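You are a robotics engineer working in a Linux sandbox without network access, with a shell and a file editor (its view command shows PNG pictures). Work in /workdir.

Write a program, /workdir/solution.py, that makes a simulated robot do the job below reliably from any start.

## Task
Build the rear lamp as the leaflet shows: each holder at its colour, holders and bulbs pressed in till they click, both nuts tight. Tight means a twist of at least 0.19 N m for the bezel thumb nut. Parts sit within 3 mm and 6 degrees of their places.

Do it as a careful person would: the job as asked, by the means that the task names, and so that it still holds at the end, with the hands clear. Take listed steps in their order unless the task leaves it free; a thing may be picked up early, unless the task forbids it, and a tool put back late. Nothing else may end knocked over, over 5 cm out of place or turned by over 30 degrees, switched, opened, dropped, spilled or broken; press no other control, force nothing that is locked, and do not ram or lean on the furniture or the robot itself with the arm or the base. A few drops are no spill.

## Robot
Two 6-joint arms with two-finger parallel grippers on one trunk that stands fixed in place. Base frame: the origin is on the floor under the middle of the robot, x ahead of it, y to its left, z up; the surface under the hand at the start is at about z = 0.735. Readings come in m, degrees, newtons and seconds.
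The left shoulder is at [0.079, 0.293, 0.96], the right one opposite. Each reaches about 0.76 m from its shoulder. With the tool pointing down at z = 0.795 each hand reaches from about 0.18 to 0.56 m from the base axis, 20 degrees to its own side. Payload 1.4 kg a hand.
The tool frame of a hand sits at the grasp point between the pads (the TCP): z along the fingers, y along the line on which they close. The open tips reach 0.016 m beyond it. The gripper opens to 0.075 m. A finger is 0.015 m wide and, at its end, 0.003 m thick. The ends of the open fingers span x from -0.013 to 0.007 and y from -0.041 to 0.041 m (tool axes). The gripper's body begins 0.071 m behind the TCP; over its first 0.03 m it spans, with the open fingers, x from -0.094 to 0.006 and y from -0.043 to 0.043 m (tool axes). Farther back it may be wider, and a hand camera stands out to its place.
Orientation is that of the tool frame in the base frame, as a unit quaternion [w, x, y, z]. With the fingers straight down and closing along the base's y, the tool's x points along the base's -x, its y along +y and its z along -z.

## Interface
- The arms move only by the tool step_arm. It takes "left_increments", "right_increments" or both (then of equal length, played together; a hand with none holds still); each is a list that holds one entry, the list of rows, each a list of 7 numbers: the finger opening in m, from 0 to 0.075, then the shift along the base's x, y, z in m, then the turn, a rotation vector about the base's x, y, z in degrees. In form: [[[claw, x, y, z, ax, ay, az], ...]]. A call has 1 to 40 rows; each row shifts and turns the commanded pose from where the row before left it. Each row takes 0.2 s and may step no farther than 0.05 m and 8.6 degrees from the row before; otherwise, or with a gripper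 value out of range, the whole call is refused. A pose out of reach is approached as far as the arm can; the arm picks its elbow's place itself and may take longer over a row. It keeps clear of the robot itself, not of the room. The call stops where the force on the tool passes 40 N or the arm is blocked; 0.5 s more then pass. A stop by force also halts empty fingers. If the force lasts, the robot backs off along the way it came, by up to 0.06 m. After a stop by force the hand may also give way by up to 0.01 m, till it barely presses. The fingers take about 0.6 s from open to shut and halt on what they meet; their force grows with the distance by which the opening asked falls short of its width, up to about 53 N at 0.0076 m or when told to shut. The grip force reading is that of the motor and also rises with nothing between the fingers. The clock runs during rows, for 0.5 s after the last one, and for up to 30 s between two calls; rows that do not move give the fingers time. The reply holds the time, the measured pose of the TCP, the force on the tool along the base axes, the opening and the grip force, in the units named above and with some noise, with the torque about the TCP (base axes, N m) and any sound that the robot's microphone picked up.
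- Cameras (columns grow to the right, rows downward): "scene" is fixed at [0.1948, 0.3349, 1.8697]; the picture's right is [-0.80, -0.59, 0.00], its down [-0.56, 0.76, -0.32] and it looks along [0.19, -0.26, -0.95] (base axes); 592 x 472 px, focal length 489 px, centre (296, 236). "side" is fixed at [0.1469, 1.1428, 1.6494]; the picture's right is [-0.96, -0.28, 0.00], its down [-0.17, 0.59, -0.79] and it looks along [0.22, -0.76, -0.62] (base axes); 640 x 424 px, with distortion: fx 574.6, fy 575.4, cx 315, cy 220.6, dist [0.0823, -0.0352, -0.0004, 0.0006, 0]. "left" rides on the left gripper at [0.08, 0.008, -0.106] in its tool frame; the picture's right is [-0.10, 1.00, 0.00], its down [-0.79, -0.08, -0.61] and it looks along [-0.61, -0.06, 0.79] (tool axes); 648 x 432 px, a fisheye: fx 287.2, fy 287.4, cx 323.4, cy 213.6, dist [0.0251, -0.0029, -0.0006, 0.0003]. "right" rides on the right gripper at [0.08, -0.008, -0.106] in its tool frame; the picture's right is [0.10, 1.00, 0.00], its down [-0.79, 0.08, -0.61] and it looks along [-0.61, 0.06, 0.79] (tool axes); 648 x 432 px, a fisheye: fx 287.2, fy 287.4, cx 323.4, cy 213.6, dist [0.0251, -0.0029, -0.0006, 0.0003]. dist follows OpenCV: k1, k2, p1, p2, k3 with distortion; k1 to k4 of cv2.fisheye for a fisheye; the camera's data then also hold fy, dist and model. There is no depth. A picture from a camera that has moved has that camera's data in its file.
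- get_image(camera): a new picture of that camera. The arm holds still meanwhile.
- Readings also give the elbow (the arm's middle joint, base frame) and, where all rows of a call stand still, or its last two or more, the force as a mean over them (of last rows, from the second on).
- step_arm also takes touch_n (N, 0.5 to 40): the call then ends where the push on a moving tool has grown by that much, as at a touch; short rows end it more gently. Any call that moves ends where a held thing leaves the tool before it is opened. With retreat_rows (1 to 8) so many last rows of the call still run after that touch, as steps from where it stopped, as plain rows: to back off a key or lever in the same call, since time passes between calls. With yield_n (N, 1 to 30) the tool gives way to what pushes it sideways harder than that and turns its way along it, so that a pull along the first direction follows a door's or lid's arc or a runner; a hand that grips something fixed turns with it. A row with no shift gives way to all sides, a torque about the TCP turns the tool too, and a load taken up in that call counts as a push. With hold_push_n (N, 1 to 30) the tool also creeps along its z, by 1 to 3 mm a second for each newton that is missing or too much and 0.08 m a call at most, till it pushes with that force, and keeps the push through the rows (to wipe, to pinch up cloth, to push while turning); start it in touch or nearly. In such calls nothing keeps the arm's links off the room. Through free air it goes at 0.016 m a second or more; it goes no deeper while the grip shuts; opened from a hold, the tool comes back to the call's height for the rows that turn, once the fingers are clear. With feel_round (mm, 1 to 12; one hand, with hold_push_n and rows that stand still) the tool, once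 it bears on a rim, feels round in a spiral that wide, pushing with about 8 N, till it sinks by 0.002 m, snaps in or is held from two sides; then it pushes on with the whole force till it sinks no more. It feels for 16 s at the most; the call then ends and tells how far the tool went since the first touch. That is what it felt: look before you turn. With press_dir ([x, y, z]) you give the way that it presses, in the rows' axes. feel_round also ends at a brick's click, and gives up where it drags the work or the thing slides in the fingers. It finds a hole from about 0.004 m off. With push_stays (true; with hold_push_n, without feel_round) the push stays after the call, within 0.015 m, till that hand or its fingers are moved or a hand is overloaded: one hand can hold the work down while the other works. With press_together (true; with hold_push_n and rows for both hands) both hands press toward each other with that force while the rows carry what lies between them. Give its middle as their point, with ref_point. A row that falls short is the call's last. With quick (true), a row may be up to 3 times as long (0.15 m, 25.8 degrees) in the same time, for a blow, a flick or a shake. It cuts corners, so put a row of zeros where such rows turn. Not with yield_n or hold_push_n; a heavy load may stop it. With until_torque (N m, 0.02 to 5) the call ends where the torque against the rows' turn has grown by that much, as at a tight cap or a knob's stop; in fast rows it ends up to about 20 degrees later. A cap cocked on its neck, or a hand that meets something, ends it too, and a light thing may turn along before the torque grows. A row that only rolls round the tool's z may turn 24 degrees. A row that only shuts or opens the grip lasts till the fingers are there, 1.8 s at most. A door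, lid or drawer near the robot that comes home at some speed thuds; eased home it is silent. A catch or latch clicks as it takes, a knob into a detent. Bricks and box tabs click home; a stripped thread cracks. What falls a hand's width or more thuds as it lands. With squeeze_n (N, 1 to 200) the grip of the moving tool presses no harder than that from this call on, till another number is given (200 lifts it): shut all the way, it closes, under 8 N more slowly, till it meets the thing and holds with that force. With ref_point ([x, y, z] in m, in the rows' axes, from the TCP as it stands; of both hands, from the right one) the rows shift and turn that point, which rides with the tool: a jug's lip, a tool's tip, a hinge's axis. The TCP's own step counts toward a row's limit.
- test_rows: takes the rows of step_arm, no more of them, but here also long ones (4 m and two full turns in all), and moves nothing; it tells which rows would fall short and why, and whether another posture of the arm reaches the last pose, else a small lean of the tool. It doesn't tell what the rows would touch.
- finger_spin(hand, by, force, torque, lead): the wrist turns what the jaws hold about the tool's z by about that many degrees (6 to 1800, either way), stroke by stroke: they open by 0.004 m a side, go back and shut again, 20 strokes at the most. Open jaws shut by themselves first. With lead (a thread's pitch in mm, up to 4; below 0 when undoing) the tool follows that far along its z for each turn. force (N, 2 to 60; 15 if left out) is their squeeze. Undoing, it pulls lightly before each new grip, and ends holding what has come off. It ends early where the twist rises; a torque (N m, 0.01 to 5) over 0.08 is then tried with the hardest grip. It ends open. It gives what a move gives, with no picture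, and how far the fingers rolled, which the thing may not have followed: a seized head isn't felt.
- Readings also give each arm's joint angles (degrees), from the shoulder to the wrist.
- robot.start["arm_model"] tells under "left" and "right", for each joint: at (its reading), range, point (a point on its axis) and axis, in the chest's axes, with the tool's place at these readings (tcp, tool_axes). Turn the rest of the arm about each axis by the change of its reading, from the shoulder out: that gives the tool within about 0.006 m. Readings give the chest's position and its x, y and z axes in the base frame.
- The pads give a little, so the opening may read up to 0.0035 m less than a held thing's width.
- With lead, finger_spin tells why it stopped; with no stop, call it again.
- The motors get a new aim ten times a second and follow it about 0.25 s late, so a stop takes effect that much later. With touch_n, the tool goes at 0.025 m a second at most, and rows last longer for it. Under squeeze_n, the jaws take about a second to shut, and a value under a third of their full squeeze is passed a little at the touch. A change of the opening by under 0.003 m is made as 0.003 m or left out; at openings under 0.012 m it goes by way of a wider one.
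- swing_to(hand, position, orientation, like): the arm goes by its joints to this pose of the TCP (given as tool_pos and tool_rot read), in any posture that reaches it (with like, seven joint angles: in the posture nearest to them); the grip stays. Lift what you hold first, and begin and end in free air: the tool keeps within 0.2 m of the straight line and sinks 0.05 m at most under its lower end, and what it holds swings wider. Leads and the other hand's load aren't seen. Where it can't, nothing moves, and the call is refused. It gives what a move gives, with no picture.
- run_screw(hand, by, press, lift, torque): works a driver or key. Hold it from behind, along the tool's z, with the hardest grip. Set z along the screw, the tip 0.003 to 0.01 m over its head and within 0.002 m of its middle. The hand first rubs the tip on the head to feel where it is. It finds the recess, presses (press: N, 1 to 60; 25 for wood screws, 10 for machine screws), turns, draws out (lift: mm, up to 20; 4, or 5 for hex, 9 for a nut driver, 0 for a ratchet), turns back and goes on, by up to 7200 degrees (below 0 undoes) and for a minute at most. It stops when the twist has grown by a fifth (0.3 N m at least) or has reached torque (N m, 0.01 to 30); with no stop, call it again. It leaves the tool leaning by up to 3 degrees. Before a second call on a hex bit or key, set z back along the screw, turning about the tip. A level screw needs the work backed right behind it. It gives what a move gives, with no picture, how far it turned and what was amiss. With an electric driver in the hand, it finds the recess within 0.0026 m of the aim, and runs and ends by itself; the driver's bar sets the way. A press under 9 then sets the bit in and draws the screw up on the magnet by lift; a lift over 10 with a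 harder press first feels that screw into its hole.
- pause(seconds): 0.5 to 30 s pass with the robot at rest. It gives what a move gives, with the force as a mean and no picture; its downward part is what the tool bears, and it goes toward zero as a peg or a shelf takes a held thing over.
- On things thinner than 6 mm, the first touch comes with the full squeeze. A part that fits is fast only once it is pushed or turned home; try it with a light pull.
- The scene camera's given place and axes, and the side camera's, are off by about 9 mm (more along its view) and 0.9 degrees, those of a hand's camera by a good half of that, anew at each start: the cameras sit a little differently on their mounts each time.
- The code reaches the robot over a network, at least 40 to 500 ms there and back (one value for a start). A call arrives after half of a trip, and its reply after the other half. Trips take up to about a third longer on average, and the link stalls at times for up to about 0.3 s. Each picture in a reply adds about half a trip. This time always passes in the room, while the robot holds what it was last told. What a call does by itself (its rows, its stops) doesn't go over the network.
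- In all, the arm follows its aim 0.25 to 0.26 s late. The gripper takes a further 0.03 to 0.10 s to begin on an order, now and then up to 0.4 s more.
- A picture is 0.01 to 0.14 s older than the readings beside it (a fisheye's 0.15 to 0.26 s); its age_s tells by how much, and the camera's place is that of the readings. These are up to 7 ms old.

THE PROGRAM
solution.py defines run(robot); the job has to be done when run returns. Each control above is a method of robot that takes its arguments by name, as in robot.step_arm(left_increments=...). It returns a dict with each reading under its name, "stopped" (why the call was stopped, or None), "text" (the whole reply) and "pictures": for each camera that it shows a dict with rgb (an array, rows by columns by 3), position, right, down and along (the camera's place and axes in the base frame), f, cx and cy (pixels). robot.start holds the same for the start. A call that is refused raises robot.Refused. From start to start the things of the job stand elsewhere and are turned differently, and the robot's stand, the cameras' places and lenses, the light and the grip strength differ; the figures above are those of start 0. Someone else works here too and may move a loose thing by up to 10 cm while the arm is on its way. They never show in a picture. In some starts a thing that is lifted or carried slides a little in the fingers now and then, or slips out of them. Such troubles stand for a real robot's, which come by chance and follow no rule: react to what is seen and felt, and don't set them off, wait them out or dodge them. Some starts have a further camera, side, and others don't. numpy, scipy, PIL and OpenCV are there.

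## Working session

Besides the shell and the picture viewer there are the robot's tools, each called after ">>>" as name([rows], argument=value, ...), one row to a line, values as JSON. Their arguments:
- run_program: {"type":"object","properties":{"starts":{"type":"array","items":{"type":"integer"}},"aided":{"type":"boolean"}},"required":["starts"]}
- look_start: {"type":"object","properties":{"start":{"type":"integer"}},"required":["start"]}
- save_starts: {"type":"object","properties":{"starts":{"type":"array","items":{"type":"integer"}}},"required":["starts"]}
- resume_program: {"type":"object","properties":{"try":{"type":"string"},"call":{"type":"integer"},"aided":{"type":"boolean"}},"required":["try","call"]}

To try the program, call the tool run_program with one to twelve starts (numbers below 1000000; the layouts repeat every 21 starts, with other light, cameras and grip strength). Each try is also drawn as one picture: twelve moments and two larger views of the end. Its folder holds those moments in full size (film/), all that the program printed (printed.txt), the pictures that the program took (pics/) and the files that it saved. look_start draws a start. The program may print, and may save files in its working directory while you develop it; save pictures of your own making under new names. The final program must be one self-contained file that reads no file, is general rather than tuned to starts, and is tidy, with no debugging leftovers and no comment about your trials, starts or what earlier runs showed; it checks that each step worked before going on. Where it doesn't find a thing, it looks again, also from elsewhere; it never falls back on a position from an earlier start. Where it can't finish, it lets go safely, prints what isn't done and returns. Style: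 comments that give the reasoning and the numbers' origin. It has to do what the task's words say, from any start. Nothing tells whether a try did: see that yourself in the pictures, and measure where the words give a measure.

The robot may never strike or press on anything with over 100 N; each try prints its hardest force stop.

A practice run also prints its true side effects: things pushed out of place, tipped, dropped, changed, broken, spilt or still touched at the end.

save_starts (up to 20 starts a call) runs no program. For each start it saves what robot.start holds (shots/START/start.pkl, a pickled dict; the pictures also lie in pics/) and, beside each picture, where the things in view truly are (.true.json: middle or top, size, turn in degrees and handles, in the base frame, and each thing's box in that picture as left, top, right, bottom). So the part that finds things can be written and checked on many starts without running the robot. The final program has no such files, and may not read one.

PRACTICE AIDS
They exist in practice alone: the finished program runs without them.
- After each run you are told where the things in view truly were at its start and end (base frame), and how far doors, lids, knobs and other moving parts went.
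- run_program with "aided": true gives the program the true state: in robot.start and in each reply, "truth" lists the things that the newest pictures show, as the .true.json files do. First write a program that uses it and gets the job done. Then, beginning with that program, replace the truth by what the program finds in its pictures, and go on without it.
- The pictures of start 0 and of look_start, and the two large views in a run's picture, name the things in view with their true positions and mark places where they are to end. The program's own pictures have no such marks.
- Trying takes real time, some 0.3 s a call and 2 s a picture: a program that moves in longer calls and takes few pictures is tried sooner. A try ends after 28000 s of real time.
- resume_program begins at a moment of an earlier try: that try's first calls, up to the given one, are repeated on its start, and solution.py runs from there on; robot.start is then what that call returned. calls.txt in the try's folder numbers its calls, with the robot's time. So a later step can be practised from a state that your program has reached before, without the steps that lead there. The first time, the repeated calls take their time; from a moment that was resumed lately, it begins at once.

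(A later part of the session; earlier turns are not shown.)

>>> run_program(starts=[213,214,215,216,217,218,219,220], aided=true)

```text
start 213: the program ran to its end; ended at 3585 s after 1845 calls; force stops 0; side effects: none; picture: runs/034_start213/film.png
truly, at the start (base frame, m): rear lamp housing middle [0.5, 0.115, 0.771], turned -90.0 degrees; reflector cup middle [0.458, 0.642, 0.754], turned -144.0 degrees; amber lens middle [0.629, 0.518, 0.76], turned -79.0 degrees; reflector cup middle [0.47, 0.523, 0.757], turned -54.0 degrees; red lens middle [0.566, 0.364, 0.763], turned 179.0 degrees; reflector cup middle [0.48, 0.442, 0.757], turned 179.0 degrees; red lens middle [0.566, 0.606, 0.763], turned 70.0 degrees; reflector cup middle [0.462, 0.341, 0.757], turned 76.0 degrees; clear lens middle [0.568, 0.44, 0.763], turned 179.0 degrees; lamp bezel middle [0.633, 0.128, 0.761], turned -86.0 degrees; orange bulb holder middle [0.414, -0.177, 0.747], turned -167.0 degrees; amber flasher bulb middle [0.535, -0.212, 0.768], turned 0.0 degrees; red bulb holder middle [0.483, -0.288, 0.76], turned 0.0 degrees; clear signal bulb middle [0.583, -0.411, 0.749], turned 130.0 degrees; blue bulb holder middle [0.521, -0.442, 0.747], turned 120.0 degrees; clear signal bulb middle [0.535, -0.288, 0.768], turned 0.0 degrees
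truly, at the end (base frame, m): rear lamp housing middle [0.298, -0.003, 0.771], turned -91.0 degrees; reflector cup middle [0.297, -0.105, 0.768], turned -64.0 degrees; amber lens middle [0.301, 0.099, 0.794], turned 163.0 degrees; reflector cup middle [0.298, -0.037, 0.768], turned -10.0 degrees; red lens middle [0.566, 0.364, 0.763], turned 179.0 degrees; reflector cup middle [0.298, 0.031, 0.768], turned -86.0 degrees; red lens middle [0.298, 0.031, 0.794], turned -49.0 degrees; reflector cup middle [0.301, 0.099, 0.768], turned -14.0 degrees; clear lens middle [0.568, 0.44, 0.763], turned 179.0 degrees; lamp bezel middle [0.633, 0.128, 0.761], turned -86.0 degrees; orange bulb holder middle [0.3, 0.099, 0.76], turned 163.0 degrees; amber flasher bulb middle [0.3, 0.099, 0.784], turned -110.0 degrees; red bulb holder middle [0.299, 0.031, 0.76], turned -79.0 degrees; clear signal bulb middle [0.297, -0.105, 0.784], turned 79.0 degrees; blue bulb holder middle [0.298, -0.037, 0.76], turned 165.0 degrees; clear signal bulb middle [0.298, -0.037, 0.784], turned -141.0 degrees
Stopped, because no red lens is to be found. Not done: red lens, clear lens, grey bezel, brass nut, brass nut, last check

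start 214: the program ran to its end; ended at 3298 s after 1921 calls; force stops 0; side effects: none; picture: runs/034_start214/film.png
truly, at the start (base frame, m): rear lamp housing middle [0.497, 0.083, 0.771], turned -92.0 degrees; reflector cup middle [0.439, 0.57, 0.754], turned -80.0 degrees; amber lens middle [0.584, 0.468, 0.763], turned 180.0 degrees; reflector cup middle [0.484, 0.467, 0.757], turned 0.0 degrees; red lens middle [0.599, 0.293, 0.763], turned 4.0 degrees; reflector cup middle [0.496, 0.392, 0.757], turned 180.0 degrees; red lens middle [0.613, 0.556, 0.763], turned 119.0 degrees; reflector cup middle [0.496, 0.316, 0.757], turned -180.0 degrees; clear lens middle [0.701, 0.382, 0.754], turned -50.0 degrees; lamp bezel middle [0.625, 0.056, 0.761], turned -87.0 degrees; orange bulb holder middle [0.486, -0.184, 0.76], turned -1.0 degrees; amber flasher bulb middle [0.537, -0.262, 0.768], turned -1.0 degrees; red bulb holder middle [0.433, -0.368, 0.747], turned -144.0 degrees; clear signal bulb middle [0.562, -0.41, 0.754], turned 179.0 degrees; blue bulb holder middle [0.381, -0.493, 0.747], turned -152.0 degrees; clear signal bulb middle [0.507, -0.359, 0.768], turned -32.0 degrees
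truly, at the end (base frame, m): rear lamp housing middle [0.302, 0.001, 0.771], turned -90.0 degrees; reflector cup middle [0.302, -0.101, 0.768], turned -34.0 degrees; amber lens middle [0.303, 0.103, 0.794], turned 19.0 degrees; reflector cup middle [0.301, -0.033, 0.768], turned -99.0 degrees; red lens middle [0.302, 0.035, 0.794], turned -33.0 degrees; reflector cup middle [0.302, 0.035, 0.768], turned 21.0 degrees; red lens middle [0.302, -0.033, 0.794], turned 57.0 degrees; clear lens middle [0.302, -0.101, 0.794], turned 169.0 degrees; lamp bezel middle [0.303, 0.001, 0.786], turned 90.0 degrees; orange bulb holder middle [0.302, 0.103, 0.76], turned 133.0 degrees; amber flasher bulb middle [0.302, 0.103, 0.784], turned -37.0 degrees; red bulb holder middle [0.302, 0.035, 0.76], turned -85.0 degrees; clear signal bulb middle [0.302, -0.101, 0.784], turned 162.0 degrees; blue bulb holder middle [0.302, -0.033, 0.76], turned 127.0 degrees; clear signal bulb middle [0.302, -0.033, 0.784], turned -72.0 degrees; white bulb holder middle [0.302, -0.101, 0.76], turned -16.0 degrees
The lamp is built.

start 215: the program ran to its end; ended at 3992 s after 2043 calls; force stops 5, the hardest at 43 N; side effects: none; picture: runs/034_start215/film.png
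truly, at the start (base frame, m): rear lamp housing middle [0.461, 0.051, 0.771], turned -86.0 degrees; reflector cup middle [0.485, 0.561, 0.757], turned -127.0 degrees; amber lens middle [0.553, 0.472, 0.763], turned -89.0 degrees; reflector cup middle [0.405, 0.523, 0.757], turned 2.0 degrees; red lens middle [0.563, 0.289, 0.761], turned 7.0 degrees; reflector cup middle [0.658, 0.356, 0.748], turned 17.0 degrees; red lens middle [0.582, 0.578, 0.759], turned 179.0 degrees; reflector cup middle [0.536, 0.379, 0.757], turned 28.0 degrees; clear lens middle [0.433, 0.439, 0.763], turned 103.0 degrees; lamp bezel middle [0.572, 0.056, 0.761], turned -90.0 degrees; orange bulb holder middle [0.366, -0.249, 0.747], turned 33.0 degrees; amber flasher bulb middle [0.485, -0.262, 0.768], turned 0.0 degrees; red bulb holder middle [0.385, -0.389, 0.746], turned -173.0 degrees; clear signal bulb middle [0.485, -0.414, 0.768], turned 0.0 degrees; blue bulb holder middle [0.443, -0.477, 0.746], turned -114.0 degrees; clear signal bulb middle [0.485, -0.338, 0.768], turned 0.0 degrees
truly, at the end (base frame, m): rear lamp housing middle [0.298, 0.0, 0.771], turned -89.0 degrees; reflector cup middle [0.299, -0.102, 0.768], turned -42.0 degrees; amber lens middle [0.296, 0.101, 0.794], turned 179.0 degrees; reflector cup middle [0.298, -0.034, 0.768], turned -130.0 degrees; red lens middle [0.298, 0.034, 0.794], turned 65.0 degrees; reflector cup middle [0.297, 0.035, 0.768], turned 7.0 degrees; red lens middle [0.298, -0.034, 0.794], turned -100.0 degrees; reflector cup middle [0.297, 0.101, 0.768], turned -61.0 degrees; clear lens middle [0.299, -0.102, 0.794], turned 101.0 degrees; lamp bezel middle [0.298, 0.0, 0.786], turned -89.0 degrees; orange bulb holder middle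 [0.297, 0.102, 0.76], turned 32.0 degrees; amber flasher bulb middle [0.297, 0.102, 0.784], turned 94.0 degrees; red bulb holder middle [0.297, 0.034, 0.761], turned 89.0 degrees; clear signal bulb middle [0.299, -0.102, 0.784], turned -115.0 degrees; blue bulb holder middle [0.299, -0.034, 0.76], turned 105.0 degrees; clear signal bulb middle [0.299, -0.034, 0.784], turned 69.0 degrees
The lamp is built.

start 216: the program ran to its end; ended at 3212 s after 1958 calls; force stops 0; side effects: none; picture: runs/034_start216/film.png
truly, at the start (base frame, m): rear lamp housing middle [0.497, 0.084, 0.771], turned -91.0 degrees; reflector cup middle [0.496, 0.544, 0.757], turned -180.0 degrees; amber lens middle [0.584, 0.468, 0.763], turned -180.0 degrees; reflector cup middle [0.496, 0.468, 0.757], turned -180.0 degrees; red lens middle [0.718, 0.422, 0.754], turned -110.0 degrees; reflector cup middle [0.496, 0.392, 0.757], turned -180.0 degrees; red lens middle [0.584, 0.544, 0.763], turned -180.0 degrees; reflector cup middle [0.496, 0.316, 0.757], turned -180.0 degrees; clear lens middle [0.574, 0.331, 0.763], turned -13.0 degrees; lamp bezel middle [0.61, 0.075, 0.761], turned -88.0 degrees; orange bulb holder middle [0.483, -0.186, 0.76], turned 0.0 degrees; amber flasher bulb middle [0.535, -0.262, 0.768], turned 0.0 degrees; red bulb holder middle [0.483, -0.338, 0.76], turned 0.0 degrees; clear signal bulb middle [0.567, -0.401, 0.754], turned 34.0 degrees; blue bulb holder middle [0.436, -0.44, 0.746], turned 180.0 degrees; clear signal bulb middle [0.535, -0.338, 0.768], turned 0.0 degrees
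truly, at the end (base frame, m): rear lamp housing middle [0.282, -0.004, 0.771], turned -100.0 degrees; reflector cup middle [0.264, -0.105, 0.768], turned 42.0 degrees; amber lens middle [0.298, 0.097, 0.794], turned -125.0 degrees; reflector cup middle [0.276, -0.038, 0.768], turned 67.0 degrees; red lens middle [0.275, -0.038, 0.794], turned 13.0 degrees; reflector cup middle [0.286, 0.029, 0.768], turned 8.0 degrees; red lens middle [0.286, 0.029, 0.794], turned -14.0 degrees; reflector cup middle [0.298, 0.097, 0.768], turned 28.0 degrees; clear lens middle [0.264, -0.105, 0.794], turned 139.0 degrees; lamp bezel middle [0.282, -0.004, 0.786], turned -99.0 degrees; orange bulb holder middle [0.299, 0.097, 0.76], turned 65.0 degrees; amber flasher bulb middle [0.299, 0.097, 0.784], turned -126.0 degrees; red bulb holder middle [0.286, 0.029, 0.762], turned 38.0 degrees; clear signal bulb middle [0.26, -0.106, 0.786], turned -174.0 degrees; blue bulb holder middle [0.276, -0.038, 0.76], turned 5.0 degrees; clear signal bulb middle [0.276, -0.038, 0.784], turned 71.0 degrees
The lamp is built.

start 217: the program ran to its end; ended at 3422 s after 1611 calls; force stops 0; side effects: none; picture: runs/034_start217/film.png
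truly, at the start (base frame, m): rear lamp housing middle [0.456, 0.132, 0.771], turned -92.0 degrees; reflector cup middle [0.393, 0.603, 0.755], turned 125.0 degrees; amber lens middle [0.534, 0.518, 0.763], turned 180.0 degrees; reflector cup middle [0.446, 0.518, 0.757], turned 180.0 degrees; red lens middle [0.534, 0.366, 0.763], turned 180.0 degrees; reflector cup middle [0.446, 0.442, 0.757], turned 180.0 degrees; red lens middle [0.566, 0.59, 0.763], turned -89.0 degrees; reflector cup middle [0.446, 0.366, 0.757], turned 180.0 degrees; clear lens middle [0.631, 0.345, 0.754], turned -9.0 degrees; lamp bezel middle [0.57, 0.115, 0.761], turned -90.0 degrees; orange bulb holder middle [0.365, -0.165, 0.747], turned 151.0 degrees; amber flasher bulb middle [0.485, -0.212, 0.768], turned 0.0 degrees; red bulb holder middle [0.393, -0.276, 0.749], turned -124.0 degrees; clear signal bulb middle [0.525, -0.353, 0.754], turned -40.0 degrees; blue bulb holder middle [0.402, -0.428, 0.746], turned -87.0 degrees; clear signal bulb middle [0.485, -0.288, 0.768], turned 0.0 degrees
truly, at the end (base frame, m): rear lamp housing middle [0.28, 0.019, 0.771], turned -91.0 degrees; reflector cup middle [0.279, -0.083, 0.768], turned -4.0 degrees; amber lens middle [0.273, 0.127, 0.795], turned -43.0 degrees; reflector cup middle [0.279, -0.015, 0.768], turned 67.0 degrees; red lens middle [0.534, 0.366, 0.763], turned -180.0 degrees; reflector cup middle [0.28, 0.053, 0.768], turned -47.0 degrees; red lens middle [0.566, 0.59, 0.763], turned -89.0 degrees; reflector cup middle [0.282, 0.121, 0.768], turned -32.0 degrees; clear lens middle [0.631, 0.345, 0.754], turned -9.0 degrees; lamp bezel middle [0.57, 0.115, 0.761], turned -90.0 degrees; orange bulb holder middle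 [0.281, 0.121, 0.76], turned -118.0 degrees; amber flasher bulb middle [0.281, 0.121, 0.784], turned 71.0 degrees; red bulb holder middle [0.281, 0.053, 0.76], turned -132.0 degrees; clear signal bulb middle [0.279, -0.083, 0.784], turned -106.0 degrees; blue bulb holder middle [0.28, -0.015, 0.76], turned -1.0 degrees; clear signal bulb middle [0.28, -0.015, 0.784], turned 62.0 degrees
Stopped, because no amber lens is to be found. Not done: amber lens, red lens, red lens, clear lens, grey bezel, brass nut, brass nut, last check

start 218: the program ran to its end; ended at 2818 s after 1685 calls; force stops 0; side effects: none; picture: runs/034_start218/film.png
truly, at the start (base frame, m): rear lamp housing middle [0.445, -0.031, 0.771], turned 97.0 degrees; reflector cup middle [0.399, 0.488, 0.754], turned -85.0 degrees; amber lens middle [0.594, 0.344, 0.76], turned 11.0 degrees; reflector cup middle [0.431, 0.399, 0.757], turned 157.0 degrees; red lens middle [0.534, 0.216, 0.763], turned -180.0 degrees; reflector cup middle [0.614, 0.24, 0.748], turned -173.0 degrees; red lens middle [0.492, 0.495, 0.76], turned -4.0 degrees; reflector cup middle [0.446, 0.216, 0.757], turned 180.0 degrees; clear lens middle [0.433, 0.289, 0.763], turned 97.0 degrees; lamp bezel middle [0.596, -0.029, 0.761], turned -90.0 degrees; orange bulb holder middle [0.437, -0.293, 0.76], turned 4.0 degrees; amber flasher bulb middle [0.495, -0.365, 0.768], turned 4.0 degrees; red bulb holder middle [0.448, -0.445, 0.76], turned 4.0 degrees; clear signal bulb middle [0.542, -0.524, 0.754], turned 37.0 degrees; blue bulb holder middle [0.395, -0.534, 0.747], turned -130.0 degrees; clear signal bulb middle [0.542, -0.46, 0.754], turned -124.0 degrees
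truly, at the end (base frame, m): rear lamp housing middle [0.297, -0.006, 0.771], turned 89.0 degrees; reflector cup middle [0.299, 0.097, 0.768], turned 166.0 degrees; amber lens middle [0.295, -0.108, 0.794], turned -140.0 degrees; reflector cup middle [0.298, 0.028, 0.768], turned -111.0 degrees; red lens middle [0.297, -0.039, 0.794], turned 155.0 degrees; reflector cup middle [0.297, -0.039, 0.768], turned 22.0 degrees; red lens middle [0.298, 0.028, 0.794], turned 173.0 degrees; reflector cup middle [0.295, -0.108, 0.768], turned -59.0 degrees; clear lens middle [0.298, 0.096, 0.794], turned -13.0 degrees; lamp bezel middle [0.296, -0.006, 0.786], turned 89.0 degrees; orange bulb holder middle [0.296, -0.108, 0.76], turned -121.0 degrees; amber flasher bulb middle [0.296, -0.108, 0.784], turned -114.0 degrees; red bulb holder middle [0.297, -0.04, 0.76], turned 59.0 degrees; clear signal bulb middle [0.299, 0.096, 0.784], turned 147.0 degrees; blue bulb holder middle [0.298, 0.028, 0.76], turned 71.0 degrees; clear signal bulb middle [0.298, 0.028, 0.784], turned -146.0 degrees
The lamp is built.

start 219: the program ran to its end; ended at 3865 s after 2047 calls; force stops 0; side effects: none; picture: runs/034_start219/film.png
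truly, at the start (base frame, m): rear lamp housing middle [0.474, 0.066, 0.771], turned -86.0 degrees; reflector cup middle [0.479, 0.553, 0.757], turned -75.0 degrees; amber lens middle [0.599, 0.475, 0.763], turned -179.0 degrees; reflector cup middle [0.511, 0.473, 0.757], turned -179.0 degrees; red lens middle [0.75, 0.372, 0.754], turned -93.0 degrees; reflector cup middle [0.513, 0.397, 0.757], turned -179.0 degrees; red lens middle [0.628, 0.558, 0.763], turned -126.0 degrees; reflector cup middle [0.514, 0.321, 0.757], turned -179.0 degrees; clear lens middle [0.624, 0.304, 0.763], turned -81.0 degrees; lamp bezel middle [0.617, 0.064, 0.761], turned -89.0 degrees; orange bulb holder middle [0.487, -0.175, 0.76], turned 3.0 degrees; amber flasher bulb middle [0.542, -0.248, 0.768], turned 3.0 degrees; red bulb holder middle [0.494, -0.327, 0.76], turned 3.0 degrees; clear signal bulb middle [0.577, -0.488, 0.745], turned 99.0 degrees; blue bulb holder middle [0.515, -0.51, 0.747], turned 124.0 degrees; clear signal bulb middle [0.546, -0.324, 0.768], turned 3.0 degrees
truly, at the end (base frame, m): rear lamp housing middle [0.311, -0.001, 0.771], turned -90.0 degrees; reflector cup middle [0.313, -0.102, 0.768], turned 139.0 degrees; amber lens middle [0.311, 0.101, 0.794], turned 24.0 degrees; reflector cup middle [0.311, -0.035, 0.768], turned 92.0 degrees; red lens middle [0.31, 0.034, 0.794], turned 160.0 degrees; reflector cup middle [0.31, 0.033, 0.768], turned 143.0 degrees; red lens middle [0.307, -0.022, 0.793], turned 146.0 degrees; reflector cup middle [0.31, 0.101, 0.768], turned -24.0 degrees; clear lens middle [0.382, 0.298, 0.754], turned -17.0 degrees; lamp bezel middle [0.617, 0.064, 0.761], turned -89.0 degrees; orange bulb holder middle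 [0.31, 0.101, 0.76], turned 102.0 degrees; amber flasher bulb middle [0.31, 0.101, 0.784], turned 21.0 degrees; red bulb holder middle [0.311, 0.033, 0.76], turned 65.0 degrees; clear signal bulb middle [0.314, -0.1, 0.785], turned 7.0 degrees; blue bulb holder middle [0.311, -0.034, 0.761], turned 32.0 degrees; clear signal bulb middle [0.311, -0.033, 0.784], turned 54.0 degrees
Stopped, because no red lens is to be found. Not done: red lens, clear lens, grey bezel, brass nut, brass nut, last check

start 220: the program ran to its end; ended at 1875 s after 982 calls; force stops 0; side effects: none; picture: runs/034_start220/film.png
truly, at the start (base frame, m): rear lamp housing middle [0.506, 0.014, 0.771], turned -88.0 degrees; reflector cup middle [0.435, 0.492, 0.753], turned -110.0 degrees; amber lens middle [0.584, 0.418, 0.763], turned 180.0 degrees; reflector cup middle [0.511, 0.471, 0.757], turned -95.0 degrees; red lens middle [0.478, 0.35, 0.763], turned -47.0 degrees; reflector cup middle [0.694, 0.254, 0.748], turned 134.0 degrees; red lens middle [0.601, 0.516, 0.763], turned 135.0 degrees; reflector cup middle [0.496, 0.266, 0.757], turned 180.0 degrees; clear lens middle [0.584, 0.342, 0.763], turned -180.0 degrees; lamp bezel middle [0.636, 0.002, 0.761], turned -82.0 degrees; orange bulb holder middle [0.397, -0.19, 0.747], turned 11.0 degrees; amber flasher bulb middle [0.535, -0.312, 0.768], turned 0.0 degrees; red bulb holder middle [0.4, -0.396, 0.747], turned -36.0 degrees; clear signal bulb middle [0.575, -0.439, 0.754], turned -38.0 degrees; blue bulb holder middle [0.483, -0.464, 0.76], turned 0.0 degrees; clear signal bulb middle [0.535, -0.388, 0.768], turned 0.0 degrees
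truly, at the end (base frame, m): rear lamp housing middle [0.29, -0.016, 0.771], turned -88.0 degrees; reflector cup middle [0.289, 0.018, 0.768], turned 147.0 degrees; amber lens middle [0.584, 0.418, 0.763], turned 180.0 degrees; reflector cup middle [0.291, -0.05, 0.768], turned 129.0 degrees; red lens middle [0.478, 0.35, 0.763], turned -47.0 degrees; reflector cup middle [0.759, 0.314, 0.748], turned 132.0 degrees; red lens middle [0.601, 0.516, 0.763], turned 135.0 degrees; reflector cup middle [0.287, 0.085, 0.768], turned 39.0 degrees; clear lens middle [0.584, 0.342, 0.763], turned 180.0 degrees; lamp bezel middle [0.636, 0.002, 0.761], turned -82.0 degrees; orange bulb holder middle [0.287, 0.086, 0.76], turned 79.0 degrees; amber flasher bulb middle [0.535, -0.312, 0.768], turned 0.0 degrees; red bulb holder middle [0.289, 0.018, 0.76], turned -150.0 degrees; clear signal bulb middle [0.575, -0.439, 0.755], turned -38.0 degrees; blue bulb holder middle [0.291, -0.05, 0.76], turned 105.0 degrees; clear signal bulb middle [0.535, -0.388, 0.768], turned 0.0 degrees
Stopped, because the fingers cannot get at the grey cup. Not done: grey cup, amber bulb, clear bulb, clear bulb, clear bulb, amber lens, red lens, red lens, clear lens, grey bezel, brass nut, brass nut, last check
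```

```bash
cd /workdir && cat dev/L.sh dev/R.sh; for s in 213 214 215 216 217 218 219 220; do echo "== $s"; grep -E "TROUBLE|   at |FINISH|MOVED.*xx" runs/034_start$s/out.txt | cut -c1-200; grep checkpoint runs/034_start$s/out.txt | tail -1; done
```

```text
#!/bin/bash
grep -E "checkpoint|TROUBLE|   at |SEAT|purpose|plate|across|web|SLID$|>>|tighten|stir|AIM|MOVED|FINISH|grip (left|right)" /workdir/runs/$1*/out.txt | grep -v "heard: snap$" | cut -c1-${2:-170}
#!/bin/bash
# R.sh run from to [width]
awk -v a=$2 -v b=$3 '{n=substr($1,2)+0; if(n>=a&&n<=b)print}' /workdir/runs/$1*/out.txt | sed -e 's/  */ /g' | cut -c1-${4:-190}
== 213
[1277] TROUBLE no red lens is to be found
[1277]    at find:1990 < put_in:2323 < work:2591
[1558] TROUBLE no red lens is to be found
[1558]    at find:1990 < put_in:2323 < work:2591
[1843] TROUBLE no red lens is to be found
[1843]    at find:1990 < put_in:2323 < work:2591
[1845] FINISH [('lens', 'red'), ('lens', 'clear'), ('bezel', 'grey'), ('nut', 'brass'), ('nut', 'brass'), ('check', 'last')] 3584.70 real=4219 cpu=274 rss=474
[1599] checkpoint 14 ('lens', 'red') t=3063.4 real=3757 cpu=239 rss=471
== 214
[609] TROUBLE the thing is no longer where it was
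[609]    at reach_for:2134 < pick_up:2157 < take:2305 < put_in:2326 < work:2591
[1217] TROUBLE no amber lens is to be found
[1217]    at find:1990 < put_in:2323 < work:2591
[1921] FINISH [('check', 'last')] 3298.00 real=4906 cpu=270 rss=477
[1836] checkpoint 18 ('nut', 'brass') t=3160.0 real=4457 cpu=264 rss=477
== 215
[1068] TROUBLE the housing is no longer where it was
[1068]    at line_up:2353 < assemble:2361 < put_in:2328 < work:2591
[1091] TROUBLE a lens does not sit right
[1091]    at inspect_lamp:2290 < work:2583
[1216] TROUBLE a move was stopped (stopped in row 2 (left hand): the force on the tool passed its limit at 42 N (the readings are from after the stop); the commanded pose is now the measured one)
[1216]    at run:1422 < line:1455 < hover:2456 < insert:2431 < assemble:2361 < put_in:2328 < work:2591
[1287] TROUBLE the thing has slipped in the fingers
[1287]    at check_load:2170 < line_up:2350 < assemble:2361 < put_in:2328 < work:2591
[1358] TROUBLE a move was stopped (stopped in row 3 (left hand): the force on the tool passed its limit at 41 N (the readings are from after the stop); the commanded pose is now the measured one)
[1358]    at run:1422 < line:1455 < hover:2456 < insert:2431 < assemble:2361 < put_in:2328 < work:2591
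[1434] TROUBLE a move was stopped (stopped in row 2 (left hand): the force on the tool passed its limit at 42 N (the readings are from after the stop); the commanded pose is now the measured one)
[1434]    at run:1422 < line:1455 < hover:2456 < insert:2431 < assemble:2361 < put_in:2328 < work:2591
[1508] TROUBLE a move was stopped (stopped in row 7 (left hand): the force on the tool passed its limit at 43 N (the readings are from after the stop); the commanded pose is now the measured one)
[1508]    at run:1422 < line:1455 < hover:2456 < insert:2431 < assemble:2361 < put_in:2328 < work:2591
[1583] TROUBLE the thing has slipped in the fingers
[1583]    at check_load:2170 < line_up:2350 < assemble:2361 < put_in:2328 < work:2591
[2043] FINISH [('check', 'last')] 3992.20 real=5886 cpu=271 rss=348
[1983] checkpoint 18 ('nut', 'brass') t=3875.0 real=5510 cpu=267 rss=348
== 216
[1081] TROUBLE the red lens does not go in
[1081]    at insert:2443 < assemble:2361 < put_in:2328 < work:2591
[1104] TROUBLE a lens does not sit right
[1104]    at inspect_lamp:2290 < work:2583
[1571] TROUBLE the housing is no longer where it was
[1571]    at line_up:2353 < assemble:2361 < put_in:2328 < work:2591
[1958] FINISH [('check', 'last')] 3211.80 real=4891 cpu=256 rss=473
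[1901] checkpoint 18 ('nut', 'brass') t=3110.4 real=4566 cpu=252 rss=473
== 217
[990] TROUBLE a lens does not sit right
[990]    at inspect_lamp:2290 < check_seat:2399 < assemble:2371 < put_in:2328 < work:2591
[1316] TROUBLE no amber lens is to be found
[1316]    at find:1990 < put_in:2323 < work:2591
[1609] TROUBLE no amber lens is to be found
[1609]    at find:1990 < put_in:2323 < work:2591
[1611] FINISH [('lens', 'amber'), ('lens', 'red'), ('lens', 'red'), ('lens', 'clear'), ('bezel', 'grey'), ('nut', 'brass'), ('nut', 'brass'), ('check', 'last')] 3421.50 real=3970 cpu=263 rss=474
[1361] checkpoint 12 ('lens', 'amber') t=2839.7 real=3451 cpu=219 rss=461
== 218
[280] TROUBLE the thing is no longer where it was
[280]    at reach_for:2134 < make_fast:2383 < assemble:2374 < put_in:2328 < work:2591
[334] TROUBLE the thing is no longer where it was
[334]    at reach_for:2134 < make_fast:2383 < put_in:2325 < work:2591
[1021] TROUBLE the clear bulb does not go in
[1021]    at insert:2443 < assemble:2361 < put_in:2328 < work:2591
[1520] TROUBLE the thing is no longer where it was
[1520]    at reach_for:2134 < pick_up:2157 < take:2305 < put_in:2326 < work:2591
[1685] FINISH [('check', 'last')] 2817.90 real=5117 cpu=207 rss=347
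[1566] checkpoint 18 ('nut', 'brass') t=2628.9 real=4093 cpu=202 rss=347
== 219
[1143] TROUBLE the clear lens does not go in
[1143]    at insert:2443 < assemble:2361 < put_in:2328 < work:2591
[1166] TROUBLE a lens does not sit right
[1166]    at inspect_lamp:2290 < work:2583
[1455] TROUBLE no red lens is to be found
[1455]    at find:1990 < put_in:2323 < work:2591
[1750] TROUBLE no red lens is to be found
[1750]    at find:1990 < put_in:2323 < work:2591
[2045] TROUBLE no red lens is to be found
[2045]    at find:1990 < put_in:2323 < work:2591
[2047] FINISH [('lens', 'red'), ('lens', 'clear'), ('bezel', 'grey'), ('nut', 'brass'), ('nut', 'brass'), ('check', 'last')] 3865.30 real=4696 cpu=295 rss=481
[1786] checkpoint 14 ('lens', 'red') t=3326.6 real=4217 cpu=255 rss=481
== 220
[403] TROUBLE a move was stopped (out of reach)
[403]    at run:1422 < go:1441 < travel:1870 < look_round:1928 < search:1969 < find:1982 < put_in:2323 < work:2591
[557] TROUBLE a move was stopped (stopped in row 9 (left hand): the held thing left the tool; the commanded pose is now the measured one)
[557]    at run:1422 < line:1455 < rise:2119 < pick_up:2161 < take:2305 < put_in:2326 < work:2591
[696] TROUBLE the fingers cannot get at the grey cup
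[696]    at take:2304 < put_in:2326 < work:2591
[743] TROUBLE the fingers cannot get at the grey cup
[743]    at take:2304 < put_in:2326 < work:2591
[790] TROUBLE the fingers cannot get at the grey cup
[790]    at take:2304 < put_in:2326 < work:2591
[839] TROUBLE the fingers cannot get at the grey cup
[839]    at take:2304 < put_in:2326 < work:2591
[886] TROUBLE the fingers cannot get at the grey cup
[886]    at take:2304 < put_in:2326 < work:2591
[933] TROUBLE the fingers cannot get at the grey cup
[933]    at take:2304 < put_in:2326 < work:2591
[980] TROUBLE the fingers cannot get at the grey cup
[980]    at take:2304 < put_in:2326 < work:2591
[982] FINISH [('cup', 'grey'), ('bulb', 'amber'), ('bulb', 'clear'), ('bulb', 'clear'), ('bulb', 'clear'), ('lens', 'amber'), ('lens', 'red'), ('lens', 'red'), ('lens', 'clear'), ('bezel', 'grey'), ('
[972] checkpoint 7 ('cup', 'grey') t=1856.0 real=2227 cpu=167 rss=361
```

```bash
cd /workdir && cat src/p8_eyes.py src/p6_rig.py
```

```text
# ----------------------------------------------------------------------------------------------
# The work place: getting about in it, and keeping track of what is where
# ----------------------------------------------------------------------------------------------

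OTHER = {"left": "right", "right": "left"}
PARK = {hand: Pose([0.30, 0.35 * SIDE[hand], 0.95], lean(0, 0)) for hand in HANDS}

# First views of the left hand (mirrored for the right): bearing from the shoulder, distance, height,
# heading against that bearing, tilt. They see the middle of the table while every joint takes
# several angles, and stay over it, clear of whatever stands at its ends and its back.
FIRST_VIEWS = ((-30, 0.42, 0.87, 90, -30), (-45, 0.40, 0.87, 75, 30), (-40, 0.42, 0.87, 45, 30), (-50, 0.52, 0.90, 45, 20),
               (-35, 0.38, 0.87, 30, 30), (-30, 0.54, 0.87, 30, 20), (-25, 0.50, 0.87, 0, 10), (-5, 0.38, 0.87, 30, -10),
               (0, 0.46, 0.87, -30, 10), (5, 0.48, 0.87, -90, 0))
ACROSS = -np.pi / 2 + span(20 * DEG, 0.7 * DEG)       # long things lie roughly along the table
DEPTHS = (0.16, 0.79)                                 # the part of the table's depth that the arms reach


class Bench:
    def __init__(self, robot):
        self.rig, self.room = Rig(robot), Room()
        self.arms = self.rig.arms
        self.parked, self.housing, self.bezel = set(), None, None
        self.vanished = {}               # by sort: the last part that was not found again where it had been

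    def park(self, hand):
        if hand not in self.parked:
            self.travel(hand, PARK[hand], alone=False)
            self.parked.add(hand)

    def travel(self, hand, goal, load=(), alone=True):
        """Takes a hand to a pose by a clear way, with the other one out of the way."""
        if alone:
            self.park(OTHER[hand])
        self.parked.discard(hand)
        opening = self.rig.width(hand) if len(load) else max(self.rig.opening[hand], self.rig.width(hand))
        self.rig.go(hand, *route(self.room, self.arms[hand], self.rig.tool(hand), goal, opening, load))

    def first_views(self, hand):
        """Calibrates a hand's camera on its fingers, over bare table, and takes the first views."""
        rig, arm, side = self.rig, self.arms[hand], SIDE[hand]
        place = np.array([0.27, side * 0.1, 0.86])
        rig.go(hand, Pose(place, lean(arm.bearing(place), -25 * DEG)))
        fingers, views = [], []
        for opening in (0.03, 0.055, WIDE):
            rig.set_fingers(hand, opening)
            fingers.append(rig.look(hand))
        arm.table_tint = np.median(tint(smooth(fingers[-1].rgb))[60:200, 200:450].reshape(-1, 2), 0)
        rig.mount[hand], share = calibrate_mount(fingers)
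        log(hand, "mount", share, rig.mount[hand].minus(RECKONED_MOUNT[hand]) / s6)   #D
        for bearing, distance, z, heading, tilt in FIRST_VIEWS:
            place = np.r_[(arm.base + distance * turn(2, side * bearing * DEG)[:, 0])[:2], z]
            rig.go(hand, Pose(place, lean(side * (bearing + heading) * DEG, tilt * DEG)))
            views.append(rig.look(hand))
        rig.go(hand, PARK[hand])
        return views

    def survey(self):
        """Finds the furniture, calibrates the arms on it, and then finds the parts."""
        for hand in HANDS:
            self.rig.go(hand, PARK[hand])
        views = [view for hand in HANDS for view in self.first_views(hand)]
        self.parked, arms = set(HANDS), list(self.arms.values())
        self.housing = calibrate_on_housing(views)
        for view in views:
            view.put(view.reckoned())
        self.bezel = search_flat(views, BEZEL, TABLE + BEZEL_LIES * MM, (0.5, 0.72), (-0.2, 0.2), ACROSS)
        furniture = [self.housing, self.bezel, search_flat(views, BOARD, TABLE, (0.4, 0.62), (0.2, 0.55), ACROSS),
                     search_flat(views, RACK, TABLE, (0.4, 0.62), (-0.55, -0.2), np.r_[ACROSS, ACROSS + np.pi])]
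        fit(views, furniture, arms=arms, reaches=(3, 3, 2))
        rest = Body(REST, flat(*self.bezel.pose.p[:2], TABLE, self.bezel.pose.yaw))
        self.room.bodies, self.room.ends = furniture + [find_leaflet(views, self.bezel), rest], find_table_ends(views)
        log("ends", self.room.ends, [(b.pose.p * 1000, round(b.pose.yaw / DEG)) for b in self.room.bodies])   #D
        self.cover(views, (0.36, 0.69), self.room.ends + [0.09, -0.09])
        fit(views, furniture, arms=arms, reaches=(3, 2))
        log("survey", len(views), np.std([v.tool.minus(v.reckoned()) for v in views], 0) / s6, [float(round(agreement(views[::2], b)[0], 2)) for b in furniture])   #D
        self.take_stock(views, DEPTHS, self.room.ends + [0.02, -0.02])

    def cover(self, views, xs, ys, count=3):
        """Adds views until each place within the bounds shows in several from near by."""
        spaced = lambda ends: np.linspace(*ends, int(np.ceil(np.ptp(ends) / 0.115)) + 1)
        leaflet = next(body for body in self.room.bodies if body.shape is LEAFLET)
        for point in grid(spaced(ys), spaced(xs), [TABLE + 0.02])[:, [1, 0, 2]]:
            along, behind, _ = leaflet.pose.into(point)
            if behind < -0.02 or abs(along) > 0.23:
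                self.look_round(views, point, count)
        return views

    def look_round(self, views, point, count):
        arm, ball = self.arms["left" if point[1] > 0 else "right"], point + 0.03 * np.r_[np.eye(3)[:2], -np.eye(3)[:2]]
        eyes = [view.camera.p for view in views if np.linalg.norm(view.camera.p - point) < 0.27 and view.sees(ball).all()]
        for pose in viewpoints(self.room, arm, point, count - len(eyes), eyes) if len(eyes) < count else ():
            with suppress(NoWay):
                self.rig.opening[arm.hand] = WIDE
                self.travel(arm.hand, pose)
                views.append(self.rig.look(arm.hand))
        return views

    def furniture(self):
        return [body for body in self.room.bodies if body.shape in (HOUSING, BOARD, RACK)]

    def loose(self):
        return [body for body in self.room.bodies if isinstance(body, Part) and not body.place]

    def fitted(self):
        return [body for body in self.room.bodies if body.place]

    def take_stock(self, views, xs, ys, missed=None):
        """Replaces what was known of the loose parts within the bounds by what the views show."""
        gone = [part for part in self.loose() if within(part.middle, xs, ys)]
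        self.room.bodies = self.room.others(*gone)
        wanted = {sort: number - sum(isinstance(body, Part) and body.sort == sort for body in self.room.bodies) for sort, number in STOCK.items()}
        dbg.stock(views, self.room.bodies, wanted, xs, ys, [*gone, *self.vanished.values()], globals())   #D
        found = find_parts(views, wanted, self.room.bodies, xs, ys, [*gone, *self.vanished.values()], missed)
        self.room.bodies += found
        self.vanished.update({part.sort: part for part in gone if not any(new.sort == part.sort and new.crowds(part) for new in found)})
        for p in found: log("  found", p, p.middle * 1000, "tilt", np.arccos(p.pose.axis[2]) / DEG, "merit", p.merit, *[(p.middle - g.middle) * 1000 for g in gone if g.sort == p.sort][:1])   #D
        return found

    def register(self, views):
        """Lines fresh views up on the furniture near them, which may itself have crept a little."""
        near = [body.expect_level(1 * MM, 0.3 * DEG) for body in self.furniture() if any(body.distance(view.camera.p) < 0.25 for view in views)]
        near = [body for body in near if agreement(views, body, self.room.bodies)[0] > 0.15]
        if near:
            fit(views, near, self.room.bodies, (3, 2))
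        self.ride()

    def ride(self):
        for body in self.fitted():
            body.pose = self.housing.pose @ body.place

    def search(self, centre, half, missed=None):
        """Looks afresh at a square of the table."""
        xs = np.clip(centre[0] + np.array([-half, half]), *DEPTHS)
        ys = np.clip(centre[1] + np.array([-half, half]), *(self.room.ends + [0.02, -0.02]))
        views = self.look_round([], centre, 4) if half < 0.06 else self.cover([], xs + [0.04, -0.04], ys + [0.04, -0.04], 4)
        self.register(views)
        found = self.take_stock(views, xs, ys, missed)
        for p in found[:1]: [snap(f"insp{i}", v, [p], self.room.bodies, p.middle, 50) for i, v in enumerate(views_of(views, p.middle, 0.01, 2))]   #D
        return found

    def find(self, sort, last, skip=0):
        """A loose part of this sort near the place `last`, just seen from close by. It is looked for where
        it is known to be, then round there (someone may have moved it by 0.1 m), then all over the table."""
        for half in (0.14, 0.14, 1.0, None):
            known = sorted((part for part in self.loose() if part.sort == sort), key=lambda part: np.linalg.norm(part.middle - last))
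            if known:
                last = known[0 if self.housing.distance(known[0].middle) < 0.05 else skip % len(known)].middle
                found = [part for part in self.search(last, 0.045) if part.sort == sort]
                if found:
                    return min(found, key=lambda part: np.linalg.norm(part.middle - last))
            if half and (known or half > 0.5):
                self.search(last, half)
        for part in self.search(self.vanished[sort].middle, 0.045, sort) if sort in self.vanished else ():
            if part.sort == sort:        # it may lean on something, where little of it shows as it should
                return part
        raise Missing(f"no {sort[1]} {sort[0]} is to be found")

    def find_plate(self, body, spread, heights=(0,)):
        """Finds the housing or the bezel at one of these heights (mm): first where it was, then up to
        0.13 m from there. Returns the views, which are aimed `spread` to either side of its middle."""
        old, views, others = body.pose, [], self.room.others(body)
        for half, turning, enough in ((0.015, 4 * DEG, 0.38), (0.13, 40 * DEG, 0.3)):
            for x, y in grid(span(half, 0.12), span(half, 0.12)):
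                for side in (-spread, spread):
                    self.look_round(views, old.out([x + side, y, body.shape.middle[2]]), 3)
            if body is not self.housing:
                self.register(views)
            found = []
            for z in sorted(TABLE + np.array(heights) * MM, key=lambda z: abs(z - old.p[2]))[:1 if half < 0.1 else None]:
                body.pose = search_flat(views, body.shape, z, *(old.p[:2, None] + [-half, half]), old.yaw + span(turning, 0.7 * DEG)).pose
                self.ride()
                fit(views, [body.expect_level(5 * MM, 2 * DEG)], others)
                found.append((agreement(views, body, others)[0], body.pose))
            share, body.pose = max(found, key=lambda f: f[0])
            self.ride()
            log("plate", len(views), share, body.pose.p * 1000, body.pose.yaw / DEG, np.std([v.tool.minus(v.reckoned()) / s6 for v in views], 0))   #D
            if share > enough:
                return views
        body.pose = old
        self.ride()
        raise Missing(f"the {'housing' if body is self.housing else 'bezel'} is not to be found")

    def sight(self, hand, bodies, view=None, hidden_by=()):
        """Finds from one picture where the tool is against these bodies, and how well the first shows."""
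        view, others = view or self.rig.look(hand), [*self.room.bodies, *hidden_by]
        view.put(self.rig.tool(hand))
        before = self.rig.tool(hand).inv() @ bodies[0].pose   #D
        shifts = grid(span(12 * MM, 1 * MM), span(12 * MM, 1 * MM), [0])
        score = sum(support([view], body, shifts, others) for body in bodies) - 0.003 * np.linalg.norm(shifts, axis=1) / MM
        view.put(view.tool.shifted(-shifts[score.argmax()]))
        fit([view], bodies, others, (3, 2))
        self.rig.trust(view)
        self.ride()
        share, count = agreement([view], bodies[0], others)
        log("sight", "q", view.q / DEG, share, count, "drift", self.rig.drift[hand] / s6, "moved in tool", (view.tool.inv() @ bodies[0].pose).minus(before) / s6)   #D
        snap("sight", view, [*bodies, *hidden_by], others, view.tool.out([0, 0, 0.035]), 110)   #D
        return share


# ----------------------------------------------------------------------------------------------
# Moving. Poses are true ones; the arm's model turns them into what the motors have to read.
# ----------------------------------------------------------------------------------------------

WIDE = 0.075
LONGEST_ROW = 0.04                                  # which keeps a row's turn under 8.6 degrees, too
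STIFFNESS = np.array([80, 80, 80, 10, 10, 10])      # of the joints, N m per rad: their lag under a known push


class Rig:
    def __init__(self, robot):
        self.robot, self.reply, self.clicks = robot, robot.start, 0
        self.arms = {hand: Arm(hand) for hand in HANDS}
        self.mount = dict(RECKONED_MOUNT)
        self.aim = {hand: self.reading(hand) for hand in HANDS}       # the commanded poses
        self.drift = {hand: np.zeros(6) for hand in HANDS}            # the model's error just here
        self.opening = {hand: WIDE for hand in HANDS}

    def reading(self, hand):
        turned = Rotation.from_quat(np.roll(self.reply[hand + "_tool_rot"], -1))
        return Pose(self.reply[hand + "_tool_pos"], turned.as_matrix())

    def joints(self, hand):
        return self.arms[hand].inverse(self.reading(hand))

    def tool(self, hand):
        return self.arms[hand].true_pose(self.joints(hand)).nudged(self.drift[hand])

    def lag(self, hand):
        return self.aim[hand].minus(self.reading(hand))

    def width(self, hand):
        return self.reply[hand + "_gripper_width"]

    def force(self, hand):
        return np.array(self.reply.get(hand + "_mean force") or self.reply[hand + "_force"])

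    def twist(self, hand):
        """The torque with which the tool turns clockwise, seen from above."""
        return self.reply[hand + "_ft_torque"][2]

    def look(self, hand):
        """A picture is older than its pose, so it only counts once the arm has come to rest."""
        for _ in range(3):
            before = self.reading(hand)
            picture = self.call("get_image", camera=hand)["pictures"][hand]
            if np.linalg.norm(self.reading(hand).p - before.p) < 0.4 * MM:
                break
            log("still moving", self.reading(hand).minus(before) / s6)   #D
        return View(picture, self.arms[hand], self.mount[hand], self.width(hand))

    def trust(self, view):
        """Moves from here on start at the place where this view was found to be."""
        self.drift[view.arm.hand] = view.tool.minus(view.reckoned())

    def call(self, control, **arguments):
        try:
            reply = getattr(self.robot, control)(**arguments)
        except self.robot.Refused as refusal:
            raise Trouble(f"{control} was refused: {refusal}")
        dbg.heard(reply, control)   #D
        self.reply = {**{key: value for key, value in self.reply.items() if "mean" not in key}, **reply}
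        self.clicks += sum(line.startswith("heard") and ("snap" in line or "click" in line) for line in reply["text"].split("\n"))
        return reply

    def play(self, paths, **options):
        """Sends the hands through lists of commanded poses. Returns why they stopped, or None."""
        paths = {hand: [pose for ends in zip([self.aim[hand]] + path, path) for pose in between(*ends, LONGEST_ROW)] for hand, path in paths.items()}
        longest = max(map(len, paths.values()))
        for first in range(0, longest, 40):
            rows, passed = {}, {hand: [self.aim[hand]] for hand in paths}
            for hand, path in paths.items():
                passed[hand] += [path[min(i, len(path) - 1)] for i in range(first, min(first + 40, longest))]
                steps = [b.minus(a) for a, b in zip(passed[hand], passed[hand][1:])]
                rows[hand + "_increments"] = [[[self.opening[hand], *map(float, s[:3]), *map(float, s[3:] / DEG)] for s in steps]]
            reply = self.call("step_arm", **rows, **options)
            stopped = reply["stopped"] or ("out of reach" if "out of reach" in reply["text"] else None)
            for hand in paths:          # a stop sets the command back to where the tool is
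                self.aim[hand] = self.reading(hand) if stopped else passed[hand][-1]
            dbg.joints(self, paths)   #D
            if stopped:
                return stopped
        return None

    def run(self, paths, **options):
        """As play, for moves that nothing should stop."""
        stopped = self.play(paths, **options)
        if stopped:
            raise Trouble(f"a move was stopped ({stopped})")

    def joint_path(self, hand, goals, pace=0.035):
        """Commanded poses along straight lines in joint space, within a row's limits."""
        arm, path = self.arms[hand], []
        q = arm.inverse(self.aim[hand])
        for goal in goals:
            fine = arm.forward(np.linspace(q, goal, 21))
            fastest = max(np.linalg.norm(np.diff(fine.p, axis=0), axis=1).max() / pace,
                          np.linalg.norm(logm(fine.R[1:] @ np.swapaxes(fine.R[:-1], 1, 2)), axis=1).max() / (230 * DEG * pace))
            path += [arm.forward(x) for x in np.linspace(q, goal, int(20 * fastest) + 2)[1:]]
            path, q = path + path[-1:], goal           # a row of rest keeps the lagging arm from cutting the corner
        return path

    def go(self, hand, *poses, pace=0.035):
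        """A move through free air."""
        arm = self.arms[hand]
        self.drift[hand] = np.zeros(6)
        path = self.joint_path(hand, [arm.joints_for(pose) for pose in poses], pace)
        self.run({hand: path + path[-1:]})
        if np.abs(self.aim[hand].minus(self.reading(hand)) / s6).max() > 14: log("AIM OFF", hand, self.aim[hand].minus(self.reading(hand)) / s6)   #D

    def command_for(self, hand, pose, lag=np.zeros(6), wind=0):
        """The command, kept within the arm's reach, under which a lagging tool comes to this pose."""
        arm = self.arms[hand]
        command = arm.forward(arm.joints_for(pose.nudged(-self.drift[hand])) + wind).nudged(lag)
        return arm.forward(arm.inverse(command))

    def line(self, hand, goal, pace=0.01):
        """Takes the tool straight to the goal. Friction keeps each joint behind its command by
        about as much as on the last move, provided that it goes on the same way."""
        lag = self.lag(hand)
        path = [self.command_for(hand, pose, lag) for pose in between(self.tool(hand), goal, pace)]
        self.run({hand: path + path[-1:]})

    def push(self, hand, pose, lag, newtons, point):
        """Leads the tool to this pose and pushes down through this point. The joints are springs,
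        so each is commanded past its place by its own share of the load."""
        _, pivots, axes = self.arms[hand].chain(self.joints(hand))
        wind = np.sum(axes * np.cross(point - pivots, -EZ * newtons), -1) / STIFFNESS
        path = between(self.aim[hand], self.command_for(hand, pose, lag, wind), 4 * MM)
        return self.play({hand: path + path[-1:] * 2})

    def set_fingers(self, hand, opening, **options):
        self.opening[hand] = float(np.clip(opening, 0, WIDE))
        self.play({hand: [self.aim[hand]] * 3}, **options)


def between(start, goal, pace):
    """Even steps from one pose to another; a turn counts as if on a lever of 0.27 m."""
    step = goal.minus(start)
    n = int(max(np.linalg.norm(step[:3]), np.linalg.norm(step[3:]) * 0.27) / pace) + 1
    return [start.nudged(step * (i + 1) / n) for i in range(n)]
```

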